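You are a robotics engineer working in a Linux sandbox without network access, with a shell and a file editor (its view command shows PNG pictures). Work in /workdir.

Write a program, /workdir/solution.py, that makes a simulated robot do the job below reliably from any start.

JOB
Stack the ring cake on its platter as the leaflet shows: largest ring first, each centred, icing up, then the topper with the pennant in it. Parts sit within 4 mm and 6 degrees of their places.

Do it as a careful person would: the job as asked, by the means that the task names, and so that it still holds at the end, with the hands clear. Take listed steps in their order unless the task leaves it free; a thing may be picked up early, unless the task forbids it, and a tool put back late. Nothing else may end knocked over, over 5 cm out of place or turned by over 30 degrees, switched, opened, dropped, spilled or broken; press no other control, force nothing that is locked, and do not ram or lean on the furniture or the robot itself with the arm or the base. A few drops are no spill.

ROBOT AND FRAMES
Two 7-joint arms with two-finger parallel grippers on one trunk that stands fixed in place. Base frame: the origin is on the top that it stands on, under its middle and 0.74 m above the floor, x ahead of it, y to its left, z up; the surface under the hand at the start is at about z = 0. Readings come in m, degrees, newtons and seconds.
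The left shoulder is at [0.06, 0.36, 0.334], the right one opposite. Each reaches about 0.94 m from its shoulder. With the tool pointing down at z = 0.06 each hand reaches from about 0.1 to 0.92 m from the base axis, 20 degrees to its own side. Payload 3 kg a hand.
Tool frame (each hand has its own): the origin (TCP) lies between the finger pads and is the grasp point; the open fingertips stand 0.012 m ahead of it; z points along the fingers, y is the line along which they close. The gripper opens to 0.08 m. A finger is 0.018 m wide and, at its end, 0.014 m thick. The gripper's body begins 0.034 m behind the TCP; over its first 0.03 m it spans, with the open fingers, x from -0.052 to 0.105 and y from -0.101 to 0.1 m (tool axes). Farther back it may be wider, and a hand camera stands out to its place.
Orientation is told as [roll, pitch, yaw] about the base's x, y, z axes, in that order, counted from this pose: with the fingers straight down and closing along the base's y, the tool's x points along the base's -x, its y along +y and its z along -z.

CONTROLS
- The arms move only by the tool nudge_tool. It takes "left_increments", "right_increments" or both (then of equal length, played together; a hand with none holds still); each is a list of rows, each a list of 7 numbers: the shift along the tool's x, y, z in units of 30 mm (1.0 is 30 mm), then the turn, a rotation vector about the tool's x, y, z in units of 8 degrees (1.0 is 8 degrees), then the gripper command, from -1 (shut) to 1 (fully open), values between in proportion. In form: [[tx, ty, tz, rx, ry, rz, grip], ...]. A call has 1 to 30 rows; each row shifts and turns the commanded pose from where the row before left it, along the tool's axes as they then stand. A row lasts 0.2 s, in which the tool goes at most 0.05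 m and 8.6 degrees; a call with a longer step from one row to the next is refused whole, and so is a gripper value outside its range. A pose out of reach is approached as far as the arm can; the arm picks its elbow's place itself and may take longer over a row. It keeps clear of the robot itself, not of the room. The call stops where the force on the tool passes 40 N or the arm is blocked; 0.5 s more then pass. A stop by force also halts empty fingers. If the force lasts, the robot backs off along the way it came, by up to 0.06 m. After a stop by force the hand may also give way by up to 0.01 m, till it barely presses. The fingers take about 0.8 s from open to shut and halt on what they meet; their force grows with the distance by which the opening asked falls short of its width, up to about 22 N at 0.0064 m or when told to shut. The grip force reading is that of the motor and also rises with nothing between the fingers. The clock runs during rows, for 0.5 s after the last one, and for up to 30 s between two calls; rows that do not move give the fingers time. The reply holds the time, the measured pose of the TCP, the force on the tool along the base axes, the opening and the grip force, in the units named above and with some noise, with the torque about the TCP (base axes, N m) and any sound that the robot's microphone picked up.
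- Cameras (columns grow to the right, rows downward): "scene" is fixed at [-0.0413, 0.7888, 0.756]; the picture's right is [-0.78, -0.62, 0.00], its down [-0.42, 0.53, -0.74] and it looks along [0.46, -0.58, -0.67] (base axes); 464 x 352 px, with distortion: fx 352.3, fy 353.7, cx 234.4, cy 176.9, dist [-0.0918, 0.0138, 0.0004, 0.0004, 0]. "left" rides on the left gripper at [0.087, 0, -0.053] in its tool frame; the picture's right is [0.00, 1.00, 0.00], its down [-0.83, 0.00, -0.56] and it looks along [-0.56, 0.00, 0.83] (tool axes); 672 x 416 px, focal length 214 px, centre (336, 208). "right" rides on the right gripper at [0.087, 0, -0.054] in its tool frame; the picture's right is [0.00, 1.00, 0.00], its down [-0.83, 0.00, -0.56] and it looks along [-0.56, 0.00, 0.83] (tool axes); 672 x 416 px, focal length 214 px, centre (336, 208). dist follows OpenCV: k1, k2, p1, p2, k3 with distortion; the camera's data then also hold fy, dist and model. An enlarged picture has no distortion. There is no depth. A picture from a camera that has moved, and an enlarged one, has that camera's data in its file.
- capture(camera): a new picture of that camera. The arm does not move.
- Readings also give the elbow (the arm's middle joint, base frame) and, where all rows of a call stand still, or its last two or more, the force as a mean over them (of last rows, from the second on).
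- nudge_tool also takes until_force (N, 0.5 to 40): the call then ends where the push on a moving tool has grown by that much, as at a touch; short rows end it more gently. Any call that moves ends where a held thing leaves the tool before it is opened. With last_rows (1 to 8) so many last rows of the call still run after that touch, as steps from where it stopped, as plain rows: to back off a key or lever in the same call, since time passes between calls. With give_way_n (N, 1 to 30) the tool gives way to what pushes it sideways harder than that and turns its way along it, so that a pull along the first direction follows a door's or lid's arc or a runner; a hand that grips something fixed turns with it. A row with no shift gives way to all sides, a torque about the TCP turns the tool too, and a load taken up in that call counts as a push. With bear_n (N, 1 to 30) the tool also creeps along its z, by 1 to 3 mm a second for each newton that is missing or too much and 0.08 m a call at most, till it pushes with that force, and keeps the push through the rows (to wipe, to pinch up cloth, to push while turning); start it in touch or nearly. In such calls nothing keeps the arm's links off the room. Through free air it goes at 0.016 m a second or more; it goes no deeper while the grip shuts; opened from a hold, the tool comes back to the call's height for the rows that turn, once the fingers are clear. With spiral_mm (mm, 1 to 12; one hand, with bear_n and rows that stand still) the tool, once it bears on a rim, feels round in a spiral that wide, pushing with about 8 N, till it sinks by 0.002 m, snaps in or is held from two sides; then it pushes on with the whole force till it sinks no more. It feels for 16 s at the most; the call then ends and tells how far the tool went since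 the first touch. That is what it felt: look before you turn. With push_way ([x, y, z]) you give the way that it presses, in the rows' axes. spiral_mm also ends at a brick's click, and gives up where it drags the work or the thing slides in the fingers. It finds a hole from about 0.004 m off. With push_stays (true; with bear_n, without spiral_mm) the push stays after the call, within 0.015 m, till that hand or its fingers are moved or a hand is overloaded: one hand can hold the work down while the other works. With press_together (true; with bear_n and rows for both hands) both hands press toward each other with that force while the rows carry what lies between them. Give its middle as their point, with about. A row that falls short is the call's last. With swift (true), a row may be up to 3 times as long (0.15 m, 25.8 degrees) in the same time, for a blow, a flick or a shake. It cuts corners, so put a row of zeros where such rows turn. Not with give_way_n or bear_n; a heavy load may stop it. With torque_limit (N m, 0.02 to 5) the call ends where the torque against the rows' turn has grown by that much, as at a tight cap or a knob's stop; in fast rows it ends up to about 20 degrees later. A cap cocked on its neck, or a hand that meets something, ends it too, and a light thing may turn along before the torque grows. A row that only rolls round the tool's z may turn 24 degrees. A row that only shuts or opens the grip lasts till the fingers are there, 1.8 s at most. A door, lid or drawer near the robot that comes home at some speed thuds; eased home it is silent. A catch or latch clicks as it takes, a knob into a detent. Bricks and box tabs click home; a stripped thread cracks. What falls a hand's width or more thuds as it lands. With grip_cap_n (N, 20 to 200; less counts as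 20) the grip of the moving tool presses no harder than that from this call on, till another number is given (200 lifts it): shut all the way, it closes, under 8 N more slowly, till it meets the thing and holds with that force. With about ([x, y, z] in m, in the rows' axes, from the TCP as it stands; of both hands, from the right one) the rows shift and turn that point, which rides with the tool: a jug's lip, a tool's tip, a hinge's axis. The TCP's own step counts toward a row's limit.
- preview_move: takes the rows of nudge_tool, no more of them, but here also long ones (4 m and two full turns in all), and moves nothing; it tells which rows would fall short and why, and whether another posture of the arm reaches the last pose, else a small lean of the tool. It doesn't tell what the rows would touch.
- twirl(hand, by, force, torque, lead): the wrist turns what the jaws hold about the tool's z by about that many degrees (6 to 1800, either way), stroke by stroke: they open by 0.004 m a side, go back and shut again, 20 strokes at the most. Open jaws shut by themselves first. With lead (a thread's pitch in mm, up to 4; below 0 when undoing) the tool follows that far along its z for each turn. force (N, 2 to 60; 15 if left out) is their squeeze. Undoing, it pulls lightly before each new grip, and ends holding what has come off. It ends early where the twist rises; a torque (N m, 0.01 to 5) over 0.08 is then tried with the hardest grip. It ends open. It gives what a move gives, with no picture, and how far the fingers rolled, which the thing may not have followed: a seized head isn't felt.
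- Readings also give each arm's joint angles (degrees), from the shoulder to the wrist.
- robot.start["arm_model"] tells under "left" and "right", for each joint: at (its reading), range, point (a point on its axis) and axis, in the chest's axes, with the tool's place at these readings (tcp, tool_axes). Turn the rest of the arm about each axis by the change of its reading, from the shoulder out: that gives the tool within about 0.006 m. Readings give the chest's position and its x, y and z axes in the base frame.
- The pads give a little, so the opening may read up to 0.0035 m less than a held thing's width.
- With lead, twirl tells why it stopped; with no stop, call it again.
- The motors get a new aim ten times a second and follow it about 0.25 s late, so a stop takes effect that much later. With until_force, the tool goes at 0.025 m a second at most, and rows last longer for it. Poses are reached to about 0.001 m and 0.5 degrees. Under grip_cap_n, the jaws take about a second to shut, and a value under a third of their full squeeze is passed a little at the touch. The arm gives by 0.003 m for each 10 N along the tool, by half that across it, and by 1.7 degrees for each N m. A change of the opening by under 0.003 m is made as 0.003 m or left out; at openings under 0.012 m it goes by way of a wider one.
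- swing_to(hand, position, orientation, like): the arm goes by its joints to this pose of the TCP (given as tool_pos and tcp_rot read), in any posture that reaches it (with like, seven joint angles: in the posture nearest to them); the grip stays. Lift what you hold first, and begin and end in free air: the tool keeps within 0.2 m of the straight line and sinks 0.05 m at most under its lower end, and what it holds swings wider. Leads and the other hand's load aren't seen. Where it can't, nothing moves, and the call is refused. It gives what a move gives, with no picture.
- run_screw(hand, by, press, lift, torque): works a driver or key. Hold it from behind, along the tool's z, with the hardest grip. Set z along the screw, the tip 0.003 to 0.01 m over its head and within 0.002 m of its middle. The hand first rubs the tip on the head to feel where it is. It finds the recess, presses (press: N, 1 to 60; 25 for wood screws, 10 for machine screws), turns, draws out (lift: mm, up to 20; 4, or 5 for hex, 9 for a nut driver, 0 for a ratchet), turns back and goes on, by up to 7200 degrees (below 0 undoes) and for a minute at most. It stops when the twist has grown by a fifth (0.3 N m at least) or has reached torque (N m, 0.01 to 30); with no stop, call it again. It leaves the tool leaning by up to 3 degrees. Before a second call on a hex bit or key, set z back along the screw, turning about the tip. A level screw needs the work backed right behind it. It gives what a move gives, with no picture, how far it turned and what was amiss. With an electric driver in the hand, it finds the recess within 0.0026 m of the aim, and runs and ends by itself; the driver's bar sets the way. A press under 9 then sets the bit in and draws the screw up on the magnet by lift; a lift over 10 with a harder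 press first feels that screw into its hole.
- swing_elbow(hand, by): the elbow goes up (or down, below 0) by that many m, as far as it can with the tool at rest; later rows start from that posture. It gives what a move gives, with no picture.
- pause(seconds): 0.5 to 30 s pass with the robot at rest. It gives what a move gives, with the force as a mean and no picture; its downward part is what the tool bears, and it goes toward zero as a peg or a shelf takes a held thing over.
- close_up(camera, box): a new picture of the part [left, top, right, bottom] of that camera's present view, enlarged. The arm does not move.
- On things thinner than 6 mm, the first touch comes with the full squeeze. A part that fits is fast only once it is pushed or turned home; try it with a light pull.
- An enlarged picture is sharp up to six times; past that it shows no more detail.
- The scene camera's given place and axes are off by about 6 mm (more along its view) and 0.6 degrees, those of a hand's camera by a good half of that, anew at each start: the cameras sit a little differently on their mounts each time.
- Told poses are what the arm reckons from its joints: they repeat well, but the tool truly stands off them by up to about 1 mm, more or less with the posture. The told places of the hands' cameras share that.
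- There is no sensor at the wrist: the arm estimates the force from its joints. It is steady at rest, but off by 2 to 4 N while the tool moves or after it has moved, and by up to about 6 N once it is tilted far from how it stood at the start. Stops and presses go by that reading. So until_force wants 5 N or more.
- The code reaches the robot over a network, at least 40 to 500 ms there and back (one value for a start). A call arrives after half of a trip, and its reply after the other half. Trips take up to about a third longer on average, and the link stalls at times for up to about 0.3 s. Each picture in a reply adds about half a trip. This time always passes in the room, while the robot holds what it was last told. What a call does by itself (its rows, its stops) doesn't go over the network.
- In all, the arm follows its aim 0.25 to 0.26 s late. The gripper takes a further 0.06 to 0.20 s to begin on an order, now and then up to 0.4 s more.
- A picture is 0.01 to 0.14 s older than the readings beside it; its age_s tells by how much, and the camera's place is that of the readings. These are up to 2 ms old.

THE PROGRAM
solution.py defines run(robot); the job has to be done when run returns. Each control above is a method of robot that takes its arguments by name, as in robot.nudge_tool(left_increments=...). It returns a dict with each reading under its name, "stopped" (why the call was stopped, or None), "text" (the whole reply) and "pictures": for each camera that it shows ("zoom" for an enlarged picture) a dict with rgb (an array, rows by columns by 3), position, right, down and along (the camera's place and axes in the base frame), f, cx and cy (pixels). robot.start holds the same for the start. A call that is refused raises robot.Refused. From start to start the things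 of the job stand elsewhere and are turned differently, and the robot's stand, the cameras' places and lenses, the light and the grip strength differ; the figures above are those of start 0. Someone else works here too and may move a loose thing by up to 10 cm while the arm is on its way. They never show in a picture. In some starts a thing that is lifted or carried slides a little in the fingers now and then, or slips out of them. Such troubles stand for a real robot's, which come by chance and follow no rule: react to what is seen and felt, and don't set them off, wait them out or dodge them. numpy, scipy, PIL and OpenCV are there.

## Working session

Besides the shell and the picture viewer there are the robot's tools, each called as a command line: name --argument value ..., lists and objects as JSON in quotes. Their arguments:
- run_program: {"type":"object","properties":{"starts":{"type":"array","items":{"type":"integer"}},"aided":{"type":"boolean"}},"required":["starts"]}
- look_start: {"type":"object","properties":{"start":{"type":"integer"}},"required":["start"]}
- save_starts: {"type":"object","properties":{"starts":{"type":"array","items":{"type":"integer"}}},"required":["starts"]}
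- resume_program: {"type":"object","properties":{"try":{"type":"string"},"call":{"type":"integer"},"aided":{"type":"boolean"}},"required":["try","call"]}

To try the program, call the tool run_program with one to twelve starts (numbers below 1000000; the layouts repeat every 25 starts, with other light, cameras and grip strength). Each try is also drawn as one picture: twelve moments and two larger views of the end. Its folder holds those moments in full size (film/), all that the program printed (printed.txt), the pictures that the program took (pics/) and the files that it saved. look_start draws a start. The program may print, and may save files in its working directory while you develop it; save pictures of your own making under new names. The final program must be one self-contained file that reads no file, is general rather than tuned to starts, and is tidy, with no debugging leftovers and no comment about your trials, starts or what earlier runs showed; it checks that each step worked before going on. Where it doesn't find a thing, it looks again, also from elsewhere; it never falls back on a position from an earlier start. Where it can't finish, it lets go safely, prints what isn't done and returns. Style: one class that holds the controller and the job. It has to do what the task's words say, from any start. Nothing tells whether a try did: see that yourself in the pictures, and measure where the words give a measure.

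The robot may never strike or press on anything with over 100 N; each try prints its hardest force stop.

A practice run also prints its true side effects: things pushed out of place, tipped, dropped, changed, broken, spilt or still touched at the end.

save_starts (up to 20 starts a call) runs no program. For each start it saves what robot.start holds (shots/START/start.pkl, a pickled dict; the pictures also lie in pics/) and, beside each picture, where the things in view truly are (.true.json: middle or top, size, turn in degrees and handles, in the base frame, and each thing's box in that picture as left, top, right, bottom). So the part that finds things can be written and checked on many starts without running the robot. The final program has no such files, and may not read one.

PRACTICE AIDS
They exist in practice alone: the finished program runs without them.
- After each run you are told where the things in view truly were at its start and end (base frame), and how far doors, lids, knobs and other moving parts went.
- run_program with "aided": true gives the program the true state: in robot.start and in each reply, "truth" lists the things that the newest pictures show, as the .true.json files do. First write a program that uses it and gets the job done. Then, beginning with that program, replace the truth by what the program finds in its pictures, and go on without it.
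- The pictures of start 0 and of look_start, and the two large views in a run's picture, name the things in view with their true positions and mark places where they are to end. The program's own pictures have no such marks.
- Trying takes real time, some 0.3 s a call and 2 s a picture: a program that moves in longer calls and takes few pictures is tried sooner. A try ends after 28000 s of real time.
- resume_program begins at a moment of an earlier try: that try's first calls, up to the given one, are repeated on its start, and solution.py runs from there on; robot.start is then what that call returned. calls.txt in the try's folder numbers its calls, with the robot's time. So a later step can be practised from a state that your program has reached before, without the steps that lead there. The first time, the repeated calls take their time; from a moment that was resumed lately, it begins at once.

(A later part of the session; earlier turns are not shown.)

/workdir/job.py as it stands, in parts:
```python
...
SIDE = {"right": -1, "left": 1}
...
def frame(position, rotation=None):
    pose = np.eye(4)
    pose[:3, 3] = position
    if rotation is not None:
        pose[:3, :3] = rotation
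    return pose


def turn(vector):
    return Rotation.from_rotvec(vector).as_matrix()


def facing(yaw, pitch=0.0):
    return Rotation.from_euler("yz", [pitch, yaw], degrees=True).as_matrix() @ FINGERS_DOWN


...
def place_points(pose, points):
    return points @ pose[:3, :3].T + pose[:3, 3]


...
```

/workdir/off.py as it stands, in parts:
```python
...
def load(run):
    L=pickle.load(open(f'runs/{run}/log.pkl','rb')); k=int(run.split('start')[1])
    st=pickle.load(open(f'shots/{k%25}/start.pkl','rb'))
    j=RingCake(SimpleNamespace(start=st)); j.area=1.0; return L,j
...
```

```bash
cd /workdir && cat dev.py && cat rep.sh && cat exp.py | head -60 && cat off.py && cat t12.py && ls
```

```text
import sys,pickle,time; sys.path.insert(0,'/workdir')
from job import *
def key(t):
    k=t['name'].split()[-1]
    return k
class Spy:
    """logs every call; keeps the truth"""
    def __init__(s,robot):
        s.r=robot; s.start=robot.start; s.Refused=robot.Refused; s.log=[]; s.T={}; s.tag=''; s.held=None; s.time=0; s.last=robot.start; s.upd('start',robot.start,{})
    def upd(s,m,r,kw):
        if 'time' in r: s.time=r['time']; s.last=r
        for t in r.get('truth',[]):
            k=key(t)
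            if k=='ring': k=int(round(max(t['size'])*100)*10)
            if k in s.T and k!=s.held and k not in('t-shirt',) and np.linalg.norm(np.subtract(t['centre'],s.T[k]['centre']))>.0025: print('   MOVED',k,s.T[k]['centre'],t['centre'],'tilt',t.get('tilt'),m,s.time,'L',s.last['left_tool_pos'],'R',s.last['right_tool_pos'])
            s.T[k]=t
        if r.get('stopped') or r.get('heard') or 'out of reach' in r.get('text',''): print('   !',s.time,m,str(r.get('stopped'))[:110],r.get('heard'),[l[:200] for l in r.get('text','').split('\n') if 'out of reach' in l][:1] or '')
        s.log.append(dict(m=m,hand=kw.get('camera'),tag=s.tag,r={k:v for k,v in r.items() if k not in('text','truth','pictures')},pictures=r.get('pictures'),T=dict(s.T),held=s.held,last={k:v for k,v in s.last.items() if k.startswith(('left','right','time'))}))
    def __getattr__(s,m):
        f=getattr(s.r,m)
        def call(**kw):
            try: r=f(**kw)
            except s.Refused as e: print('   REFUSED',m,kw if m=='swing_to' else '',e); raise
            s.upd(m,r,kw); return r
        return call

def true(T,k):
    t=T[k]; c=np.array(t['centre'],float); f,tp=t['foot_top_z']
    if k in RINGS: c[2]-=.0066
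    elif k=='platter': c[2]=tp
    elif k=='topper': c[2]=tp-.031
    else: c+=[0,.0185,0]; c[2]=f
    return frame(c)
mm=lambda v:','.join('%.1f'%x for x in np.asarray(v)*1000)
class Dev(RingCake):
    """the real program, with a log of what it believes against the truth"""
    def err(s,k,pose): return mm((pose-true(s.robot.T,k))[:3,3]) if k in s.robot.T else '?'
    def look(s,hand,point=None,zoom=1.0):
        s.robot.tag=' '.join([sys._getframe(2 if sys._getframe(1).f_code.co_name in('<listcomp>','look_down') else 1).f_code.co_name,str(getattr(s,'now',''))]); v=super().look(hand,point,zoom); s.robot.log[-1]['state']=dict(things=dict(s.things),stack=list(s.stack),held=dict(s.held),mount=dict(s.mount),board=s.board); s.robot.tag=''; return v
    def fit(s,*a,**k):
        r=super().fit(*a,**k); s.share=r[1]; s.best=max(getattr(s,'best',0),min(r[1].values())); return r
    def survey(s):
        ok=super().survey(); print('survey',ok,s.board.round(3).tolist(),s.robot.time,' '.join('%s:%s'%(k,s.err(k,p)) for k,p in s.things.items())); return ok
    def plan(s,name):
        s.now=name; r=super().plan(name)
        f=lambda T:(T[:3,3].round(3).tolist(),round(np.degrees(np.arctan2(-T[1,0],-T[0,0]))),round(np.degrees(np.arccos(min(1,-T[2,2])))))
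        print('PLAN',name,r and (r[0],f(r[1]),f(r[2])),s.robot.time); return r
    def see(s,view,name):
        ok=super().see(view,name); print('   see',name,'%.2f'%s.share[name],s.err(name,s.things[name]),'' if ok else 'FAIL'); return ok
    def spot(s,name,views):
        ok=super().spot(name,views)
        if len(views)<4 or not ok: print('   SPOT',name,ok,s.share,name in s.things and s.err(name,s.things[name]),s.robot.T.get(name))
        return ok
    def take_hold(s,h,name):
        s.robot.held=name; ok=super().take_hold(h,name); print('   grip',round(s.opening[h],4),s.readings[h+'_gripper_width'],s.readings[h+'_gripper_force'],'' if ok else 'FAIL'); return ok
    def let_go(s,h,name):
        super().let_go(h,name); s.robot.held=None
    def lower(s,h,goal,step=.002):
        r=super().lower(h,goal,step)
        if r>.0005: print('   SHORT',mm([r]),s.readings[h+'_wrist_force'])
        return r
    def see_held(s,h):
        s.best=0; name,old=s.held[h]; r=super().see_held(h)
        print('   held',name,'%.2f'%s.best,'LOST %s'%s.robot.T.get(name) if r is None else 'd %s err %s tilt %.1f/%s'%(mm(s.tool(h)[:3,:3]@(r-old)[:3,3]),s.err(name,s.tool(h)@r),np.degrees(np.arccos(min(1,(s.tool(h)@r)[2,2]))),s.robot.T[name]['tilt']),s.readings[h+'_gripper_width'],s.readings[h+'_gripper_force']); return r
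    def sight_pennant(s,h,g):
        s.best=0; r=super().sight_pennant(h,g); print('   sight %.2f'%s.best,'FAIL' if r is None else (mm(r[:3,3]-place_points(s.things['topper'],.031*UP)),np.degrees(r[:2,2]).round(1).tolist(),s.err('topper',s.things['topper']))); return r
    def check(s,h,name):
        ok=super().check(h,name); T=s.robot.T; print('   check',name,'' if ok else 'FAIL',mm((s.things[name]-s.seat(name))[:3,3]),'true',mm((true(T,name)-true(T,'platter'))[:3,3]),T[name]['tilt'],s.robot.time); return ok
def run(robot):
    sys.stdout=open('out.txt','w',buffering=1); spy=Spy(robot); j=Dev(spy)
    try: j.run()
    except Exception:
        import traceback; traceback.print_exc(file=sys.stdout)
    finally: pickle.dump(spy.log,open('log.pkl','wb'))
for d in runs/$1_start*; do echo "== $d"; grep -E "FAIL|LOST|MOVED|SHORT|SPOT|REFUSED|Not in|cake is|Error|thud|would|blocked|None$" $d/out.txt | cut -c1-${2:-150} | head -${3:-14}; grep -E "^   held" $d/out.txt | awk '$4=="d"{split($5,a,","); if (a[3]<-2.5||a[1]*a[1]+a[2]*a[2]>6) print}' | cut -c1-100; grep "^   check" $d/out.txt | sed -E 's/.*check ([a-z0-9]+) .*true (-?[0-9]+)\.[0-9],(-?[0-9]+)\.[0-9],.*/\1:\2,\3/' | tr '\n' ' '; echo; done
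import sys,time,pickle; sys.path.insert(0,'/workdir')
from job import *
from dev import true
class S:
    def __init__(s,robot): s.r=robot; s.Refused=robot.Refused; s.T={}; s.phase=''; s.ev=[]; s.upd(robot.start); s.free=None; s.n=0
    def upd(s,r):
        for t in r.get('truth',[]):
            k=t['name'].split()[-1]
            if k=='ring':
                if t['size'][2]>.02: continue
                k=int(round(max(t['size'])*100)*10)
            if k in s.T and k!=getattr(s,'free',0):
                d=np.subtract(t['centre'],s.T[k]['centre'])*1000
                if np.abs(d[:2]).max()>(3.5 if k==60 else 2.5): s.ev.append((s.phase,k,d.round().astype(int).tolist()))
            s.T[k]=t
    def __getattr__(s,m):
        if m in('free',): raise AttributeError
        f=getattr(s.r,m)
        def call(**kw): r=f(**kw); s.upd(r); return r
        return call
def setup(robot,k):
    j=RingCake(SimpleNamespace(start=pickle.load(open(f'/workdir/shots/{k}/start.pkl','rb')))); j.robot=s=S(robot); j.readings=robot.start; j.aim={h:j.tool(h) for h in HANDS}; j.working={'left'}
    j.fixtures=np.array([[.535+z/2,.095+y,z,0] for y in np.arange(-0.225,0.23,0.015) for z in np.arange(0,0.27,0.015)]); return j,s
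def run(robot,N=240,seed=2):
    out=open('exp.txt','w',buffering=1); rng=np.random.default_rng(seed); j,s=setup(robot,9); stats={}
    j.opening['left']=.055; j.move('left',[raised(j.aim['left'],-.0006)])
    for w in(.0581,.0612,.078): j.set_opening('left',w)
    j.move('left',[raised(j.aim['left'],.04)])
    def sync(): j.things={k:true(s.T,k) for k in (*PARTS,'platter') if k in s.T}
    def restack():
        for _ in range(6):
            sync(); bad=[k for k in RINGS[:-1] if k in j.things and np.abs((j.things[k]-j.seat(k))[:3,3]).max()>(.006 if k<80 else .009)]
            if not bad: return True
            k=bad[0]
            if k==70 and 60 not in bad[1:] and False: pass
            if s.T[k]['tilt']>10: print('tilted',k,s.T[k]); return False
            j.stack=[r for r in RINGS if r>k]; goal=None
            if k>60 and j.things[60][2,3]>.1: k=60; goal=np.array([.36,.42,.005])
            p=j.plan(k)
            if not p: print('no plan',k,s.T[k]); return False
            h,g,rel=p; s.free=k; j.opening[h]=j.grip_plan(k)[0]; j.travel(h,raised(g,.04)); j.move(h,[g],step=.01); j.take_hold(h,k); j.held[h]=(k,np.linalg.inv(j.tool(h))@j.things[k])
            for _ in range(3): j.move(h,[raised(g,.03)],step=.012)
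            to=j.over_seat(h,rel[:3,:3],.003) if goal is None else frame(goal+[0,0,.002]-facing(0,10)@j.held[h][1][:3,3],facing(0,10))
            any(j.cross(h,raised(to,.02)) for _ in range(4)); any(j.move(h,[to],step=.005) for _ in range(3)); j.let_go(h,k); s.free=None
        return False
    h=None
    for n in range(N):
        s.phase='restack'
        if s.ev or n==0:
            if not restack(): break
            h=None
        s.ev=[]; sync()
        if h is None or n%12==0:
            h,pitch,yaw=[('left',10,-40),('left',18,-40),('right',0,110),('right',0,20)][rng.integers(4)]
            if j.working=={h}: j.move(h,[raised(j.aim[h],.03)])
            j.opening[h]=.078; j.travel(h,raised(j.grasp(60,j.things[60][:3,3],yaw,pitch),.03)); y=yaw
        mode='ABCD'[rng.integers(4)]; gap={'A':rng.uniform(.0003,.0012),'B':rng.uniform(.002,.003),'C':rng.uniform(.0003,.0012),'D':rng.uniform(-.0006,0)}[mode]
        z=.025+9*.013; g0=j.grasp(60,np.r_[j.things[60][:2,3],z],y,pitch); y=yaw+rng.uniform(-6,6); tilt=np.r_[rng.normal(0,.012,2),0]
        c=np.r_[j.things[70][:2,3]+rng.normal(0,.0005,2),z+gap]; g1=frame(c,turn(tilt))@frame(-c)@j.grasp(60,c,y,pitch)
        s.phase='go'; j.move(h,[g0],step=.01)
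"""offline harness"""
import pickle,time,sys,numpy as np,cv2
from job import *
from types import SimpleNamespace
def load(run):
    L=pickle.load(open(f'runs/{run}/log.pkl','rb')); k=int(run.split('start')[1])
    st=pickle.load(open(f'shots/{k%25}/start.pkl','rb'))
    j=RingCake(SimpleNamespace(start=st)); j.area=1.0; return L,j
def hand_of(L,i):
    while not any(h in (L[i]['pictures'] or {}) for h in HANDS): i-=1
    return [h for h in HANDS if h in L[i]['pictures']][0]
def V(j,L,i,h=None):
    e=L[i]; h=h or e.get('hand') or hand_of(L,i); j.readings=e['last']; return j.view(h,list(e['pictures'].values())[0])
def true(e,k):
    t=e['T'][k]; c=np.array(t['centre'],float); f,tp=t['foot_top_z']
    if k in RINGS: c[2]-=.0066
    elif k=='platter': c[2]=tp
    elif k=='topper': c[2]=tp-.031
    else: c+=[0,.0185,0]; c[2]=f
    return frame(c)
def draw(j,v,poses,reach=.002,k=1):
    im=cv2.resize((np.exp(v.colour)-8).clip(0,255).astype(np.uint8)[...,::-1],None,fx=k,fy=k,interpolation=cv2.INTER_CUBIC)
    for n,p in poses.items():
        P,N,o,px=j.edges(v,n,p,reach,j.screens(n,poses))
        for u,oo,w in zip(j.project(v,P),o,j.project(v,P+np.nan_to_num(o)[:,None]*N)):
            u=(u+.5)*k; w=(w+.5)*k
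            cv2.circle(im,(int(u[0]),int(u[1])),0 if k==1 else 1,(0,255,0) if abs(oo)<.0008 else (0,0,255),-1)
    return im
def sheet(ims,cols,out='m1.png'):
    while len(ims)%cols: ims.append(0*ims[0])
    cv2.imwrite(out,np.vstack([np.hstack(ims[i:i+cols]) for i in range(0,len(ims),cols)]))
from off import *
ims=[]
for run,k in(('017_start7','topper'),('015_start8','pennant')):
    L,j=load(run); C=[]
    for i,e in enumerate(L):
        if e.get('pictures') and 'T' in e and k in e['T'] and e['T'][k]['tilt']>60:
            for n,p in e['pictures'].items():
                if n=='scene': continue
                c=np.array(e['T'][k]['centre'])-p['position']; z=c@p['along']; u=np.array([c@p['right'],c@p['down']])/z*p['f']+[p['cx'],p['cy']]
                if z>.05 and 40<u[0]<630 and 40<u[1]<380: C.append((p['f']/z,i,n,u,p))
    C.sort(key=lambda c:-c[0]); print(run,len(C),[(round(c[0]),c[1]) for c in C[:8]],L[-1]['T'][k])
    for s,i,n,u,p in (C[0],C[len(C)//3],C[-1]):
        w=int(s*.06); im=cv2.getRectSubPix(p['rgb'],(2*w,2*w),tuple(map(float,u))); ims.append(cv2.resize(im,(330,330),interpolation=cv2.INTER_CUBIC)[...,::-1].copy())
sheet(ims,3)
__pycache__
aid1.py
an11.py
an12.py
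calls.py
col.py
d0.pkl
dev.py
dev0.py
dev_v1.py
exp.py
exp2.py
exp3.py
fake.py
job.py
job_old.py
job_v1.py
lay.py
m0.npy
m0.png
m1.png
meas.py
meas2.py
mon.py
mont.py
off.py
pics
rel.py
rep.sh
runs
shots
slips.py
slots
solution.py
solution_fallback.py
start0
stub.py
t1.py
t10.py
t11.py
t12.py
t13.py
t2.py
t3.py
t4.py
t5.py
t6.py
t7.py
t8.py
t9.py
vis.py
vw.py
```

View /workdir/start0/pics/000_scene.png

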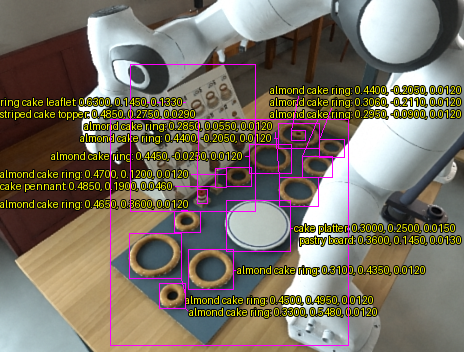

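```bash
cd /workdir && cat runs/01[67]_start*/out.txt | grep "^   !" | cut -d' ' -f6- | cut -c1-140 | sed -E 's/[0-9.]+/N/g' | sort | uniq -c | sort -rn | head -8; python3 -c "
import pickle
s=pickle.load(open('shots/0/start.pkl','rb'))
m=s['arm_model']['right']; print(m['range']); print(m['at']); print(s['arm_model']['left']['range'])
"; nproc; df -h /workdir | tail -1; grep -n "LOST\|thud" runs/01[4-7]_start*/out.txt | cut -c1-130 | head -20
```

```text
      9 nudge_tool stopped in row N (right hand): the held thing left the tool; the commanded pose is now the measured one None 
      5 nudge_tool stopped in row N (right hand): the force on the tool changed by as much as was asked; the commanded pose now l None 
      5 nudge_tool stopped in row N (left hand): the held thing left the tool; the commanded pose is now the measured one None 
      3 nudge_tool stopped in row N (left hand): the force on the tool changed by as much as was asked; the commanded pose now li None 
      1 nudge_tool None thud 
[[-164.0, 164.0], [-99.0, 99.0], [-164.0, 164.0], [6.0, 174.0], [-164.0, 164.0], [-33.0, 179.0], [-209.0, 119.0]]
[26.59, 16.97, 5.39, 95.28, -1.89, 67.88, 32.41]
[[-164.0, 164.0], [-99.0, 99.0], [-164.0, 164.0], [6.0, 174.0], [-164.0, 164.0], [-33.0, 179.0], [-209.0, 119.0]]
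2
/dev/vda        252G  4.7G   77G   6% /
runs/015_start8/out.txt:72:   ! 470.3 nudge_tool None thud 
runs/016_start1/out.txt:104:   held 70 0.38 LOST {'name': 'almond cake ring', 'centre': [0.299, 0.252, 0.146], 'size': [0.07, 0.07
runs/016_start7/out.txt:97:   held 70 0.35 LOST {'name': 'almond cake ring', 'centre': [0.301, 0.249, 0.148], 'size': [0.07, 0.07,
runs/017_start12/out.txt:108:   ! 352.8 nudge_tool None thud 
runs/017_start14/out.txt:110:   held 50 0.27 LOST {'name': 'almond cake ring', 'centre': [0.44, -0.204, 0.012], 'size': [0.05, 0.0
runs/017_start14/out.txt:112:   held 50 0.22 LOST {'name': 'almond cake ring', 'centre': [0.44, -0.204, 0.012], 'size': [0.05, 0.0
runs/017_start14/out.txt:114:   held 50 0.21 LOST {'name': 'almond cake ring', 'centre': [0.44, -0.204, 0.012], 'size': [0.05, 0.0
runs/017_start14/out.txt:116:   held 50 0.27 LOST {'name': 'almond cake ring', 'centre': [0.44, -0.204, 0.012], 'size': [0.05, 0.0
runs/017_start14/out.txt:118:   held 50 0.28 LOST {'name': 'almond cake ring', 'centre': [0.44, -0.204, 0.012], 'size': [0.05, 0.0
runs/017_start14/out.txt:120:   held 50 0.23 LOST {'name': 'almond cake ring', 'centre': [0.44, -0.204, 0.012], 'size': [0.05, 0.0
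runs/017_start14/out.txt:122:   held 50 0.29 LOST {'name': 'almond cake ring', 'centre': [0.44, -0.204, 0.012], 'size': [0.05, 0.0
runs/017_start14/out.txt:124:   held 50 0.26 LOST {'name': 'almond cake ring', 'centre': [0.44, -0.204, 0.012], 'size': [0.05, 0.0
runs/017_start14/out.txt:126:   held 50 0.31 LOST {'name': 'almond cake ring', 'centre': [0.44, -0.204, 0.012], 'size': [0.05, 0.0
runs/017_start14/out.txt:128:   held 50 0.24 LOST {'name': 'almond cake ring', 'centre': [0.44, -0.204, 0.012], 'size': [0.05, 0.0
runs/017_start14/out.txt:130:   held 50 0.25 LOST {'name': 'almond cake ring', 'centre': [0.44, -0.204, 0.012], 'size': [0.05, 0.0
runs/017_start14/out.txt:132:   held 50 0.27 LOST {'name': 'almond cake ring', 'centre': [0.44, -0.204, 0.012], 'size': [0.05, 0.0
runs/017_start14/out.txt:134:   held 50 0.19 LOST {'name': 'almond cake ring', 'centre': [0.44, -0.204, 0.012], 'size': [0.05, 0.0
runs/017_start14/out.txt:136:   held 50 0.25 LOST {'name': 'almond cake ring', 'centre': [0.44, -0.204, 0.012], 'size': [0.05, 0.0
runs/017_start14/out.txt:138:   held 50 0.28 LOST {'name': 'almond cake ring', 'centre': [0.44, -0.204, 0.012], 'size': [0.05, 0.0
runs/017_start14/out.txt:140:   held 50 0.29 LOST {'name': 'almond cake ring', 'centre': [0.44, -0.204, 0.012], 'size': [0.05, 0.0
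```

```bash
cd /workdir && sed -n '/PLAN 70/,$p' runs/017_start14/out.txt | cut -c1-150 | head -70
```

```text
PLAN 70 ('left', ([0.467, 0.358, 0.021], -30, 18), ([0.301, 0.25, 0.145], -50, 18)) 327.6
   see 70 1.00 -0.4,0.0,-0.4 
   see 70 0.98 -0.5,0.0,-0.4 
   grip 0.065 0.0651 1.6 
   held 70 0.89 d -0.4,-0.1,0.0 err -1.0,0.1,0.6 tilt 0.5/0 0.0651 0.7
   held 70 0.65 d 0.0,0.0,0.0 err -1.3,0.4,0.5 tilt 0.2/0 0.0651 1.4
   see platter 0.97 0.2,-0.8,0.0 
   see platter 1.00 -0.2,-0.3,0.0 
   see 70 1.00 -0.2,-0.9,-0.4 
   check 70  1.1,-0.6,0.0 true 1.0,0.0,104.4 0 360.9
PLAN 60 ('left', ([0.333, 0.549, 0.021], 30, 18), ([0.302, 0.248, 0.158], -30, 18)) 360.9
   see 60 1.00 -0.4,-0.3,-0.4 
   see 60 0.98 -0.6,-0.5,-0.4 
   grip 0.055 0.0552 2.0 
   held 60 0.86 d -0.0,0.1,0.0 err -0.3,0.0,-0.3 tilt 0.8/0 0.0557 3.0
   held 60 0.47 d 0.0,0.0,0.0 err -1.0,0.3,0.0 tilt 0.1/1 0.0552 1.6
   see platter 1.00 0.2,-0.7,0.0 
   see platter 0.97 -0.2,-0.4,0.0 
   see 60 1.00 -0.5,-0.5,-0.4 
   check 60  0.7,-1.1,0.0 true 1.0,-1.0,117.4 0 390.0
PLAN 50 ('right', ([0.441, -0.202, 0.021], 40, 18), ([0.301, 0.252, 0.171], 70, 18)) 390.0
   see 50 1.00 -0.8,1.8,-0.4 
   see 50 0.99 -1.1,1.2,-0.4 
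   ! 407.8 nudge_tool stopped in row 2 (right hand): the held thing left the tool; the commanded pose is now the measured one None 
   grip 0.045 0.0381 11.4 
   held 50 0.96 d -1.9,-0.5,-24.4 err -2.9,-0.1,4.6 tilt 0.2/0 0.0449 0.0
   held 50 0.34 d -0.6,-1.7,-12.8 err -141.2,451.3,150.5 tilt 0.5/0 0.0449 0.1
   held 50 0.85 d -1.6,0.1,-16.7 err -4.0,-0.8,7.8 tilt 0.2/0 0.0449 0.1
   held 50 0.27 LOST {'name': 'almond cake ring', 'centre': [0.44, -0.204, 0.012], 'size': [0.05, 0.05, 0.013], 'yaw': -93.0, 'tilt': 0, 'foot_top_z':
   held 50 0.92 d 0.7,-0.1,-2.4 err -3.3,-0.2,5.3 tilt 0.2/0 0.0449 0.0
   held 50 0.22 LOST {'name': 'almond cake ring', 'centre': [0.44, -0.204, 0.012], 'size': [0.05, 0.05, 0.013], 'yaw': -93.0, 'tilt': 0, 'foot_top_z':
   held 50 0.93 d 0.4,0.5,-0.0 err -3.2,-0.1,5.5 tilt 0.2/0 0.0449 0.1
   held 50 0.21 LOST {'name': 'almond cake ring', 'centre': [0.44, -0.204, 0.012], 'size': [0.05, 0.05, 0.013], 'yaw': -93.0, 'tilt': 0, 'foot_top_z':
   held 50 0.94 d 0.3,-0.3,0.0 err -3.0,-0.1,5.4 tilt 0.3/0 0.0449 0.1
   held 50 0.27 LOST {'name': 'almond cake ring', 'centre': [0.44, -0.204, 0.012], 'size': [0.05, 0.05, 0.013], 'yaw': -93.0, 'tilt': 0, 'foot_top_z':
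   held 50 0.91 d -0.1,0.8,0.0 err -3.2,-0.2,5.5 tilt 0.3/0 0.0449 0.0
   held 50 0.28 LOST {'name': 'almond cake ring', 'centre': [0.44, -0.204, 0.012], 'size': [0.05, 0.05, 0.013], 'yaw': -93.0, 'tilt': 0, 'foot_top_z':
   held 50 0.92 d -0.3,-0.1,-0.0 err -3.3,-0.0,5.5 tilt 0.5/0 0.0449 0.1
   held 50 0.23 LOST {'name': 'almond cake ring', 'centre': [0.44, -0.204, 0.012], 'size': [0.05, 0.05, 0.013], 'yaw': -93.0, 'tilt': 0, 'foot_top_z':
   held 50 0.92 d 0.2,-0.2,0.0 err -3.3,-0.0,5.4 tilt 0.5/0 0.0449 0.1
   held 50 0.29 LOST {'name': 'almond cake ring', 'centre': [0.44, -0.204, 0.012], 'size': [0.05, 0.05, 0.013], 'yaw': -93.0, 'tilt': 0, 'foot_top_z':
   held 50 0.92 d 0.0,-0.4,0.0 err -3.1,-0.3,5.6 tilt 0.6/0 0.0449 0.0
   held 50 0.26 LOST {'name': 'almond cake ring', 'centre': [0.44, -0.204, 0.012], 'size': [0.05, 0.05, 0.013], 'yaw': -93.0, 'tilt': 0, 'foot_top_z':
   held 50 0.89 d -0.0,-0.1,-0.0 err -3.3,-0.2,5.7 tilt 0.7/0 0.0449 0.0
   held 50 0.31 LOST {'name': 'almond cake ring', 'centre': [0.44, -0.204, 0.012], 'size': [0.05, 0.05, 0.013], 'yaw': -93.0, 'tilt': 0, 'foot_top_z':
   held 50 0.89 d -0.2,0.6,0.0 err -3.5,-0.1,6.1 tilt 0.7/0 0.0449 0.1
   held 50 0.24 LOST {'name': 'almond cake ring', 'centre': [0.44, -0.204, 0.012], 'size': [0.05, 0.05, 0.013], 'yaw': -93.0, 'tilt': 0, 'foot_top_z':
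   held 50 0.90 d -0.1,-0.4,0.0 err -3.5,-0.1,6.0 tilt 0.6/0 0.0449 0.1
   held 50 0.25 LOST {'name': 'almond cake ring', 'centre': [0.44, -0.204, 0.012], 'size': [0.05, 0.05, 0.013], 'yaw': -93.0, 'tilt': 0, 'foot_top_z':
   held 50 0.89 d -0.1,-0.3,0.0 err -3.6,-0.2,5.9 tilt 0.4/0 0.0449 0.1
   held 50 0.27 LOST {'name': 'almond cake ring', 'centre': [0.44, -0.204, 0.012], 'size': [0.05, 0.05, 0.013], 'yaw': -93.0, 'tilt': 0, 'foot_top_z':
   held 50 0.91 d 0.2,0.0,0.0 err -3.3,0.1,5.5 tilt 0.6/0 0.0449 0.0
   held 50 0.19 LOST {'name': 'almond cake ring', 'centre': [0.44, -0.204, 0.012], 'size': [0.05, 0.05, 0.013], 'yaw': -93.0, 'tilt': 0, 'foot_top_z':
   held 50 0.91 d 0.9,0.0,0.0 err -2.9,-0.0,5.5 tilt 0.8/0 0.0449 0.0
   held 50 0.25 LOST {'name': 'almond cake ring', 'centre': [0.44, -0.204, 0.012], 'size': [0.05, 0.05, 0.013], 'yaw': -93.0, 'tilt': 0, 'foot_top_z':
   held 50 0.89 d -0.4,0.1,0.0 err -3.1,-0.0,5.6 tilt 0.4/0 0.0449 0.1
   held 50 0.28 LOST {'name': 'almond cake ring', 'centre': [0.44, -0.204, 0.012], 'size': [0.05, 0.05, 0.013], 'yaw': -93.0, 'tilt': 0, 'foot_top_z':
   held 50 0.91 d -0.4,0.3,-0.0 err -3.4,-0.4,6.3 tilt 0.1/0 0.0449 0.0
   held 50 0.29 LOST {'name': 'almond cake ring', 'centre': [0.44, -0.204, 0.012], 'size': [0.05, 0.05, 0.013], 'yaw': -93.0, 'tilt': 0, 'foot_top_z':
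   held 50 0.89 d 0.4,-0.5,-0.0 err -3.3,-0.1,5.5 tilt 0.5/0 0.0449 0.1
   held 50 0.23 LOST {'name': 'almond cake ring', 'centre': [0.44, -0.204, 0.012], 'size': [0.05, 0.05, 0.013], 'yaw': -93.0, 'tilt': 0, 'foot_top_z':
   held 50 0.88 d -0.4,0.4,0.0 err -3.5,-0.2,6.0 tilt 0.2/0 0.0449 0.0
   held 50 0.26 LOST {'name': 'almond cake ring', 'centre': [0.44, -0.204, 0.012], 'size': [0.05, 0.05, 0.013], 'yaw': -93.0, 'tilt': 0, 'foot_top_z':
   held 50 0.91 d 0.1,-0.4,0.0 err -3.2,0.1,5.5 tilt 0.3/0 0.0449 0.2
   held 50 0.34 d -1.8,-0.9,-12.4 err -142.4,452.1,151.2 tilt 0.1/0 0.0449 0.2
   held 50 0.90 d 0.1,-0.1,0.0 err -3.3,-0.2,5.8 tilt 0.4/0 0.0449 0.0
   held 50 0.20 LOST {'name': 'almond cake ring', 'centre': [0.44, -0.204, 0.012], 'size': [0.05, 0.05, 0.013], 'yaw': -93.0, 'tilt': 0, 'foot_top_z':
   held 50 0.90 d 0.2,-0.8,0.0 err -3.4,-0.4,5.9 tilt 0.4/0 0.0449 0.0
   held 50 0.26 LOST {'name': 'almond cake ring', 'centre': [0.44, -0.204, 0.012], 'size': [0.05, 0.05, 0.013], 'yaw': -93.0, 'tilt': 0, 'foot_top_z':
   held 50 0.91 d -0.4,1.0,-0.0 err -3.5,-0.3,6.4 tilt 0.2/0 0.0449 0.1
```

```bash
cd /workdir && cat > ik.py <<'E'
import pickle,numpy as np
from job import *
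from scipy.optimize import least_squares
st=pickle.load(open('/workdir/shots/0/start.pkl','rb')); chest=np.array(st['chest position'])
def fk(h,q):
    m=st['arm_model'][h]; T=np.eye(4); pts=[]
    for a,p,ax,qq in zip(m['at'],m['point'],m['axis'],q):
        pts.append(place_points(T,np.array(p))+chest)
        R=turn(np.array(ax)*np.radians(qq-a)); T=T@frame(np.array(p)-R@p,R)
    return frame(chest)@T@frame(m['tcp'],np.array(m['tool_axes']).T),pts
def ik(h,G,n=10,seed=0):
    rg=np.array(st['arm_model'][h]['range']); rng=np.random.default_rng(seed); out=[]
    def f(q):
        T,_=fk(h,q); mg=np.minimum(q-rg[:,0],rg[:,1]-q)
        return np.r_[(T-G)[:3,3]*1000,Rotation.from_matrix(T[:3,:3].T@G[:3,:3]).as_rotvec()*300,np.maximum(30-mg,0)/60,q[2]/400]
    for _ in range(n):
        q0=np.array([50*-SIDE[h],30,0,110,rng.uniform(-150,150),rng.uniform(0,90),rng.uniform(-190,100)])
        r=least_squares(f,q0,bounds=(rg[:,0],rg[:,1]),max_nfev=40)
        if np.abs(r.fun[:6]).max()<1: out.append((r.cost,r.x))
    return sorted(out,key=lambda o:o[0])
if __name__=='__main__':
    print(fk('right',st['right_joint angles'])[0].round(2)[:3])
    for h,pitch,yaws in(('right',-75,(30,50,70,90,110,130)),('right',-58,(30,50,70,90,110,130)),('right',75,(210,230,250,270,290,310)),('right',58,(210,250,290)),('left',-75,(-60,-90,-120)),('left',75,(120,90,60))):
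        for yaw in yaws:
            o=ik(h,frame([.3,.24,.21],facing(yaw,pitch)),5)
            print(h,pitch,yaw,(round(o[0][0],2),o[0][1].round().astype(int).tolist(),'elbow',fk(h,o[0][1])[1][3].round(2).tolist(),'wrist',fk(h,o[0][1])[1][5].round(2).tolist()) if o else None)
E
time python3 ik.py
```

```text
[[-1.   -0.   -0.    0.61]
 [-0.    1.   -0.   -0.02]
 [ 0.   -0.   -1.    0.34]]
right -75 30 (np.float64(0.06), [138, 70, -58, 116, 82, -21, 1], 'elbow', [-0.13, -0.1, 0.4], 'wrist', [0.11, 0.13, 0.18])
right -75 50 (np.float64(0.2), [-5, 69, 78, 132, -164, 69, 109], 'elbow', [0.37, -0.31, 0.43], 'wrist', [0.24, 0.04, 0.29])
right -75 70 None
right -75 90 (np.float64(0.01), [54, 19, 10, 125, 142, 43, -161], 'elbow', [0.15, -0.21, 0.61], 'wrist', [0.27, 0.06, 0.34])
right -75 110 (np.float64(0.0), [58, 22, 0, 122, 114, 56, -146], 'elbow', [0.16, -0.2, 0.6], 'wrist', [0.32, 0.05, 0.33])
right -75 130 (np.float64(0.0), [53, 28, 0, 113, 91, 70, -139], 'elbow', [0.19, -0.18, 0.57], 'wrist', [0.37, 0.06, 0.33])
right -58 30 (np.float64(0.02), [141, 60, -64, 124, 54, -4, 20], 'elbow', [-0.12, -0.12, 0.46], 'wrist', [0.13, 0.1, 0.25])
right -58 50 (np.float64(0.05), [137, 53, -66, 113, 150, 7, -94], 'elbow', [-0.09, -0.12, 0.5], 'wrist', [0.12, 0.16, 0.33])
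right -58 70 (np.float64(0.04), [-5, 56, 73, 122, -144, 30, 95], 'elbow', [0.34, -0.31, 0.49], 'wrist', [0.32, 0.05, 0.33])
right -58 90 (np.float64(0.0), [68, 18, 0, 120, 126, 23, -141], 'elbow', [0.13, -0.19, 0.61], 'wrist', [0.24, 0.1, 0.38])
right -58 110 (np.float64(0.0), [63, 19, 0, 120, 98, 39, -130], 'elbow', [0.14, -0.2, 0.61], 'wrist', [0.29, 0.08, 0.37])
right -58 130 (np.float64(0.0), [58, 24, 0, 113, 78, 56, -128], 'elbow', [0.17, -0.19, 0.59], 'wrist', [0.34, 0.08, 0.37])
right 75 210 (np.float64(0.0), [73, 21, 4, 123, -119, 55, -33], 'elbow', [0.11, -0.18, 0.6], 'wrist', [0.17, 0.11, 0.34])
right 75 230 (np.float64(0.03), [68, 18, 3, 126, -148, 43, -19], 'elbow', [0.12, -0.19, 0.61], 'wrist', [0.21, 0.08, 0.34])
right 75 250 None
right 75 270 (np.float64(0.01), [54, 19, 10, 125, 142, 43, 19], 'elbow', [0.15, -0.21, 0.61], 'wrist', [0.27, 0.06, 0.34])
right 75 290 (np.float64(0.0), [55, 22, 3, 122, 113, 55, 33], 'elbow', [0.17, -0.2, 0.6], 'wrist', [0.32, 0.05, 0.33])
right 75 310 (np.float64(0.0), [52, 28, 2, 113, 90, 69, 41], 'elbow', [0.19, -0.18, 0.57], 'wrist', [0.37, 0.06, 0.33])
right 58 210 (np.float64(0.0), [71, 19, 1, 120, -103, 36, -49], 'elbow', [0.12, -0.19, 0.61], 'wrist', [0.21, 0.11, 0.37])
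right 58 250 (np.float64(0.06), [116, 28, -47, 118, 153, 18, 44], 'elbow', [0.03, -0.16, 0.59], 'wrist', [0.19, 0.13, 0.37])
right 58 290 (np.float64(0.0), [63, 19, 0, 120, 98, 39, 50], 'elbow', [0.14, -0.2, 0.61], 'wrist', [0.29, 0.08, 0.37])
left -75 -60 (np.float64(0.15), [-117, 69, 53, 170, -150, -13, 24], 'elbow', [-0.02, 0.67, 0.4], 'wrist', [0.22, 0.45, 0.19])
left -75 -90 (np.float64(0.12), [-41, -19, 26, 173, 73, 90, -159], 'elbow', [0.06, 0.31, 0.66], 'wrist', [0.27, 0.42, 0.34])
left -75 -120 (np.float64(0.02), [-12, -3, 3, 157, 49, 92, -160], 'elbow', [0.13, 0.37, 0.65], 'wrist', [0.36, 0.41, 0.34])
left 75 120 (np.float64(0.18), [64, -67, -131, 172, -141, -14, -168], 'elbow', [-0.02, 0.67, 0.41], 'wrist', [0.2, 0.44, 0.18])
left 75 90 (np.float64(0.12), [-41, -19, 26, 173, 73, 90, 21], 'elbow', [0.06, 0.31, 0.66], 'wrist', [0.27, 0.42, 0.34])
left 75 60 (np.float64(0.02), [-12, -3, 3, 157, 49, 92, 20], 'elbow', [0.13, 0.37, 0.65], 'wrist', [0.36, 0.41, 0.34])
real	0m7.038s
user	0m6.992s
sys	0m0.080s
```

```bash
cd /workdir && cat runs/01[4-7]_start*/out.txt | grep "^   held" | grep -v LOST | awk '$(NF)>=0 {split($5,a,","); if (a[3]>-10) {k=$2; n[k]++; if(!(k in mn)||$NF<mn[k]) mn[k]=$NF; if($NF>mx[k]) mx[k]=$NF; if ($NF<0.55) lo[k]++; if(!(k in sh)||$3<sh[k]) sh[k]=$3}} END{for(k in n) print k,n[k],mn[k],mx[k],"low",lo[k]+0,"minshare",sh[k]}' | sort -n; sed -n '/PLAN topper/,$p' runs/017_start13/out.txt | cut -c1-130; grep -h "^PLAN" runs/017_start13/out.txt | cut -c1-110
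```

```text
pennant 19 26.9 42.5 low 0 minshare 0.00
topper 49 0.0 40.8 low 30 minshare 0.38
50 65 0.0 12.2 low 29 minshare 0.39
60 28 0.5 3.8 low 1 minshare 0.47
70 33 0.5 2.7 low 1 minshare 0.44
80 24 0.0 0.2 low 24 minshare 0.51
90 24 0.0 0.1 low 24 minshare 0.51
100 24 0.0 0.2 low 24 minshare 0.51
110 24 0.0 0.1 low 24 minshare 0.74
120 24 0.0 0.2 low 24 minshare 0.48
130 24 0.0 0.2 low 24 minshare 0.63
140 24 0.0 0.2 low 24 minshare 0.57
150 24 0.0 0.2 low 24 minshare 0.76
PLAN topper ('right', ([0.485, 0.275, 0.038], 30, 0), ([0.301, 0.248, 0.188], 40, 0)) 453.1
   see topper 0.89 0.3,-1.3,-0.0 
   see topper 0.81 0.3,-1.3,-0.0 
   grip 0.017 0.0224 17.5 
   held topper 0.78 d 0.3,-1.4,0.0 err 0.5,-1.8,0.1 tilt 2.6/2 0.0222 16.8
   held topper 0.77 d -0.3,-0.0,0.0 err -0.1,-1.6,1.6 tilt 0.8/1 0.0222 16.8
   see platter 0.98 0.9,-0.6,0.0 
   check topper  -0.2,0.8,-0.9 true 1.0,0.0,142.0 0 478.8
PLAN pennant ('right', ([0.485, 0.209, 0.075], 90, 0), ([0.302, 0.249, 0.243], 90, 0)) 478.8
   see pennant 0.46 0.4,0.9,1.0 
   see pennant 0.71 0.2,0.9,1.0 
   grip 0.0 0.0059 29.2 
   held pennant 0.00 d 0.0,0.0,0.0 err 0.3,1.6,1.0 tilt 1.2/3 0.0059 29.1
   held pennant 0.00 d 0.0,0.0,0.0 err 0.3,0.1,-0.3 tilt 0.0/1 0.0059 29.1
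   see platter 0.93 0.1,-0.1,0.0 
   sight 0.93 ('0.6,-1.1,20.1', [0.3, -0.7], '0.6,0.3,-0.9')
   sight 0.87 ('-0.2,0.2,3.1', [-0.1, -0.7], '0.7,0.1,-0.7')
   sight 0.66 ('-0.3,0.4,-26.0', [0.2, -2.7], '0.4,-0.1,-0.6')
   check pennant  -0.2,0.7,-0.0 true 1.0,-1.5,147.0 3 513.8
The cake is stacked, with topper and pennant.
PLAN 150 ('right', ([0.424, -0.192, 0.019], -40, 0), ([0.293, 0.231, 0.038], 70, 0)) 56.9
PLAN 140 ('right', ([0.439, -0.031, 0.019], 40, 0), ([0.298, 0.242, 0.052], 70, 0)) 97.5
PLAN 140 ('right', ([0.421, -0.096, 0.019], 40, 0), ([0.298, 0.242, 0.052], 70, 0)) 111.3
PLAN 130 ('left', ([0.453, 0.496, 0.021], 10, 18), ([0.302, 0.248, 0.067], -30, 18)) 141.0
PLAN 120 ('right', ([0.286, 0.054, 0.019], 100, 0), ([0.301, 0.25, 0.078], 110, 0)) 177.8
PLAN 110 ('left', ([0.315, 0.435, 0.021], -10, 24), ([0.303, 0.246, 0.093], -50, 24)) 215.1
PLAN 100 ('right', ([0.295, -0.091, 0.019], 90, 0), ([0.301, 0.25, 0.104], 110, 0)) 249.6
PLAN 90 ('right', ([0.293, -0.222, 0.021], 50, 24), ([0.301, 0.253, 0.119], 80, 24)) 287.7
PLAN 80 ('right', ([0.47, 0.119, 0.019], 30, 0), ([0.301, 0.249, 0.13], 50, 0)) 322.6
PLAN 70 ('left', ([0.468, 0.359, 0.021], -30, 18), ([0.302, 0.247, 0.145], -50, 18)) 351.3
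PLAN 60 ('left', ([0.328, 0.583, 0.021], 20, 18), ([0.303, 0.249, 0.158], -40, 18)) 386.6
PLAN 50 ('right', ([0.44, -0.206, 0.019], -60, 0), ([0.301, 0.25, 0.168], 20, 0)) 416.7
PLAN topper ('right', ([0.485, 0.275, 0.038], 30, 0), ([0.301, 0.248, 0.188], 40, 0)) 453.1
PLAN pennant ('right', ([0.485, 0.209, 0.075], 90, 0), ([0.302, 0.249, 0.243], 90, 0)) 478.8
```

```bash
cd /workdir && cat runs/01[4-7]_start*/out.txt | awk '$1=="grip"{a=$2} $1=="held" && $2>=80 && $2<=150 && $4=="d"{d=(a-$(NF-1))*1000; k=$2; s[k]=s[k] " " sprintf("%.1f",d)} END{for(k in s) print k, s[k]}' | sort -n | cut -c1-140
```

```text
80  1.6 1.6 1.5 1.5 1.6 1.6 1.5 1.6 1.5 1.5 1.4 1.4 2.1 2.1 1.8 1.8 1.6 1.6 1.8 1.8 1.3 1.3 1.5 1.5
90  2.2 1.9 1.4 1.4 1.1 1.1 1.9 1.8 2.0 2.0 1.6 1.6 1.7 1.7 1.7 1.7 1.9 1.7 1.3 1.3 2.4 2.2 1.4 1.4
100  2.0 2.0 1.9 1.9 1.0 1.0 2.0 2.0 1.6 1.6 3.3 2.9 2.0 2.0 2.0 2.0 1.8 1.8 1.8 1.8 1.7 1.7 1.0 1.0
110  1.3 1.3 1.1 1.1 1.7 1.7 1.9 1.9 1.1 1.1 1.1 1.1 1.3 1.3 1.1 1.1 1.7 1.7 2.0 2.0 1.9 1.9 2.1 2.1
120  1.3 1.3 3.1 3.1 1.4 1.4 1.0 1.0 1.1 1.1 1.0 1.0 1.4 1.4 1.3 1.3 2.8 2.8 1.3 1.3 1.1 1.1 1.6 1.6
130  1.3 1.3 1.2 1.2 1.1 1.1 2.2 2.2 1.2 1.2 1.1 1.1 1.5 1.5 1.3 1.3 2.9 2.9 1.3 1.3 2.2 2.2 2.2 2.2
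140  1.0 1.0 2.3 2.3 1.6 1.6 2.4 2.2 2.2 2.2 1.3 1.3 3.2 3.2 1.2 1.2 1.4 1.4 2.6 2.6 2.5 2.5 2.1 2.1
150  1.2 1.0 1.1 1.1 1.3 1.3 1.5 1.5 1.9 1.9 1.2 1.2 1.7 1.7 1.4 1.4 2.1 2.1 1.7 1.7 2.0 2.0 2.5 2.5
```

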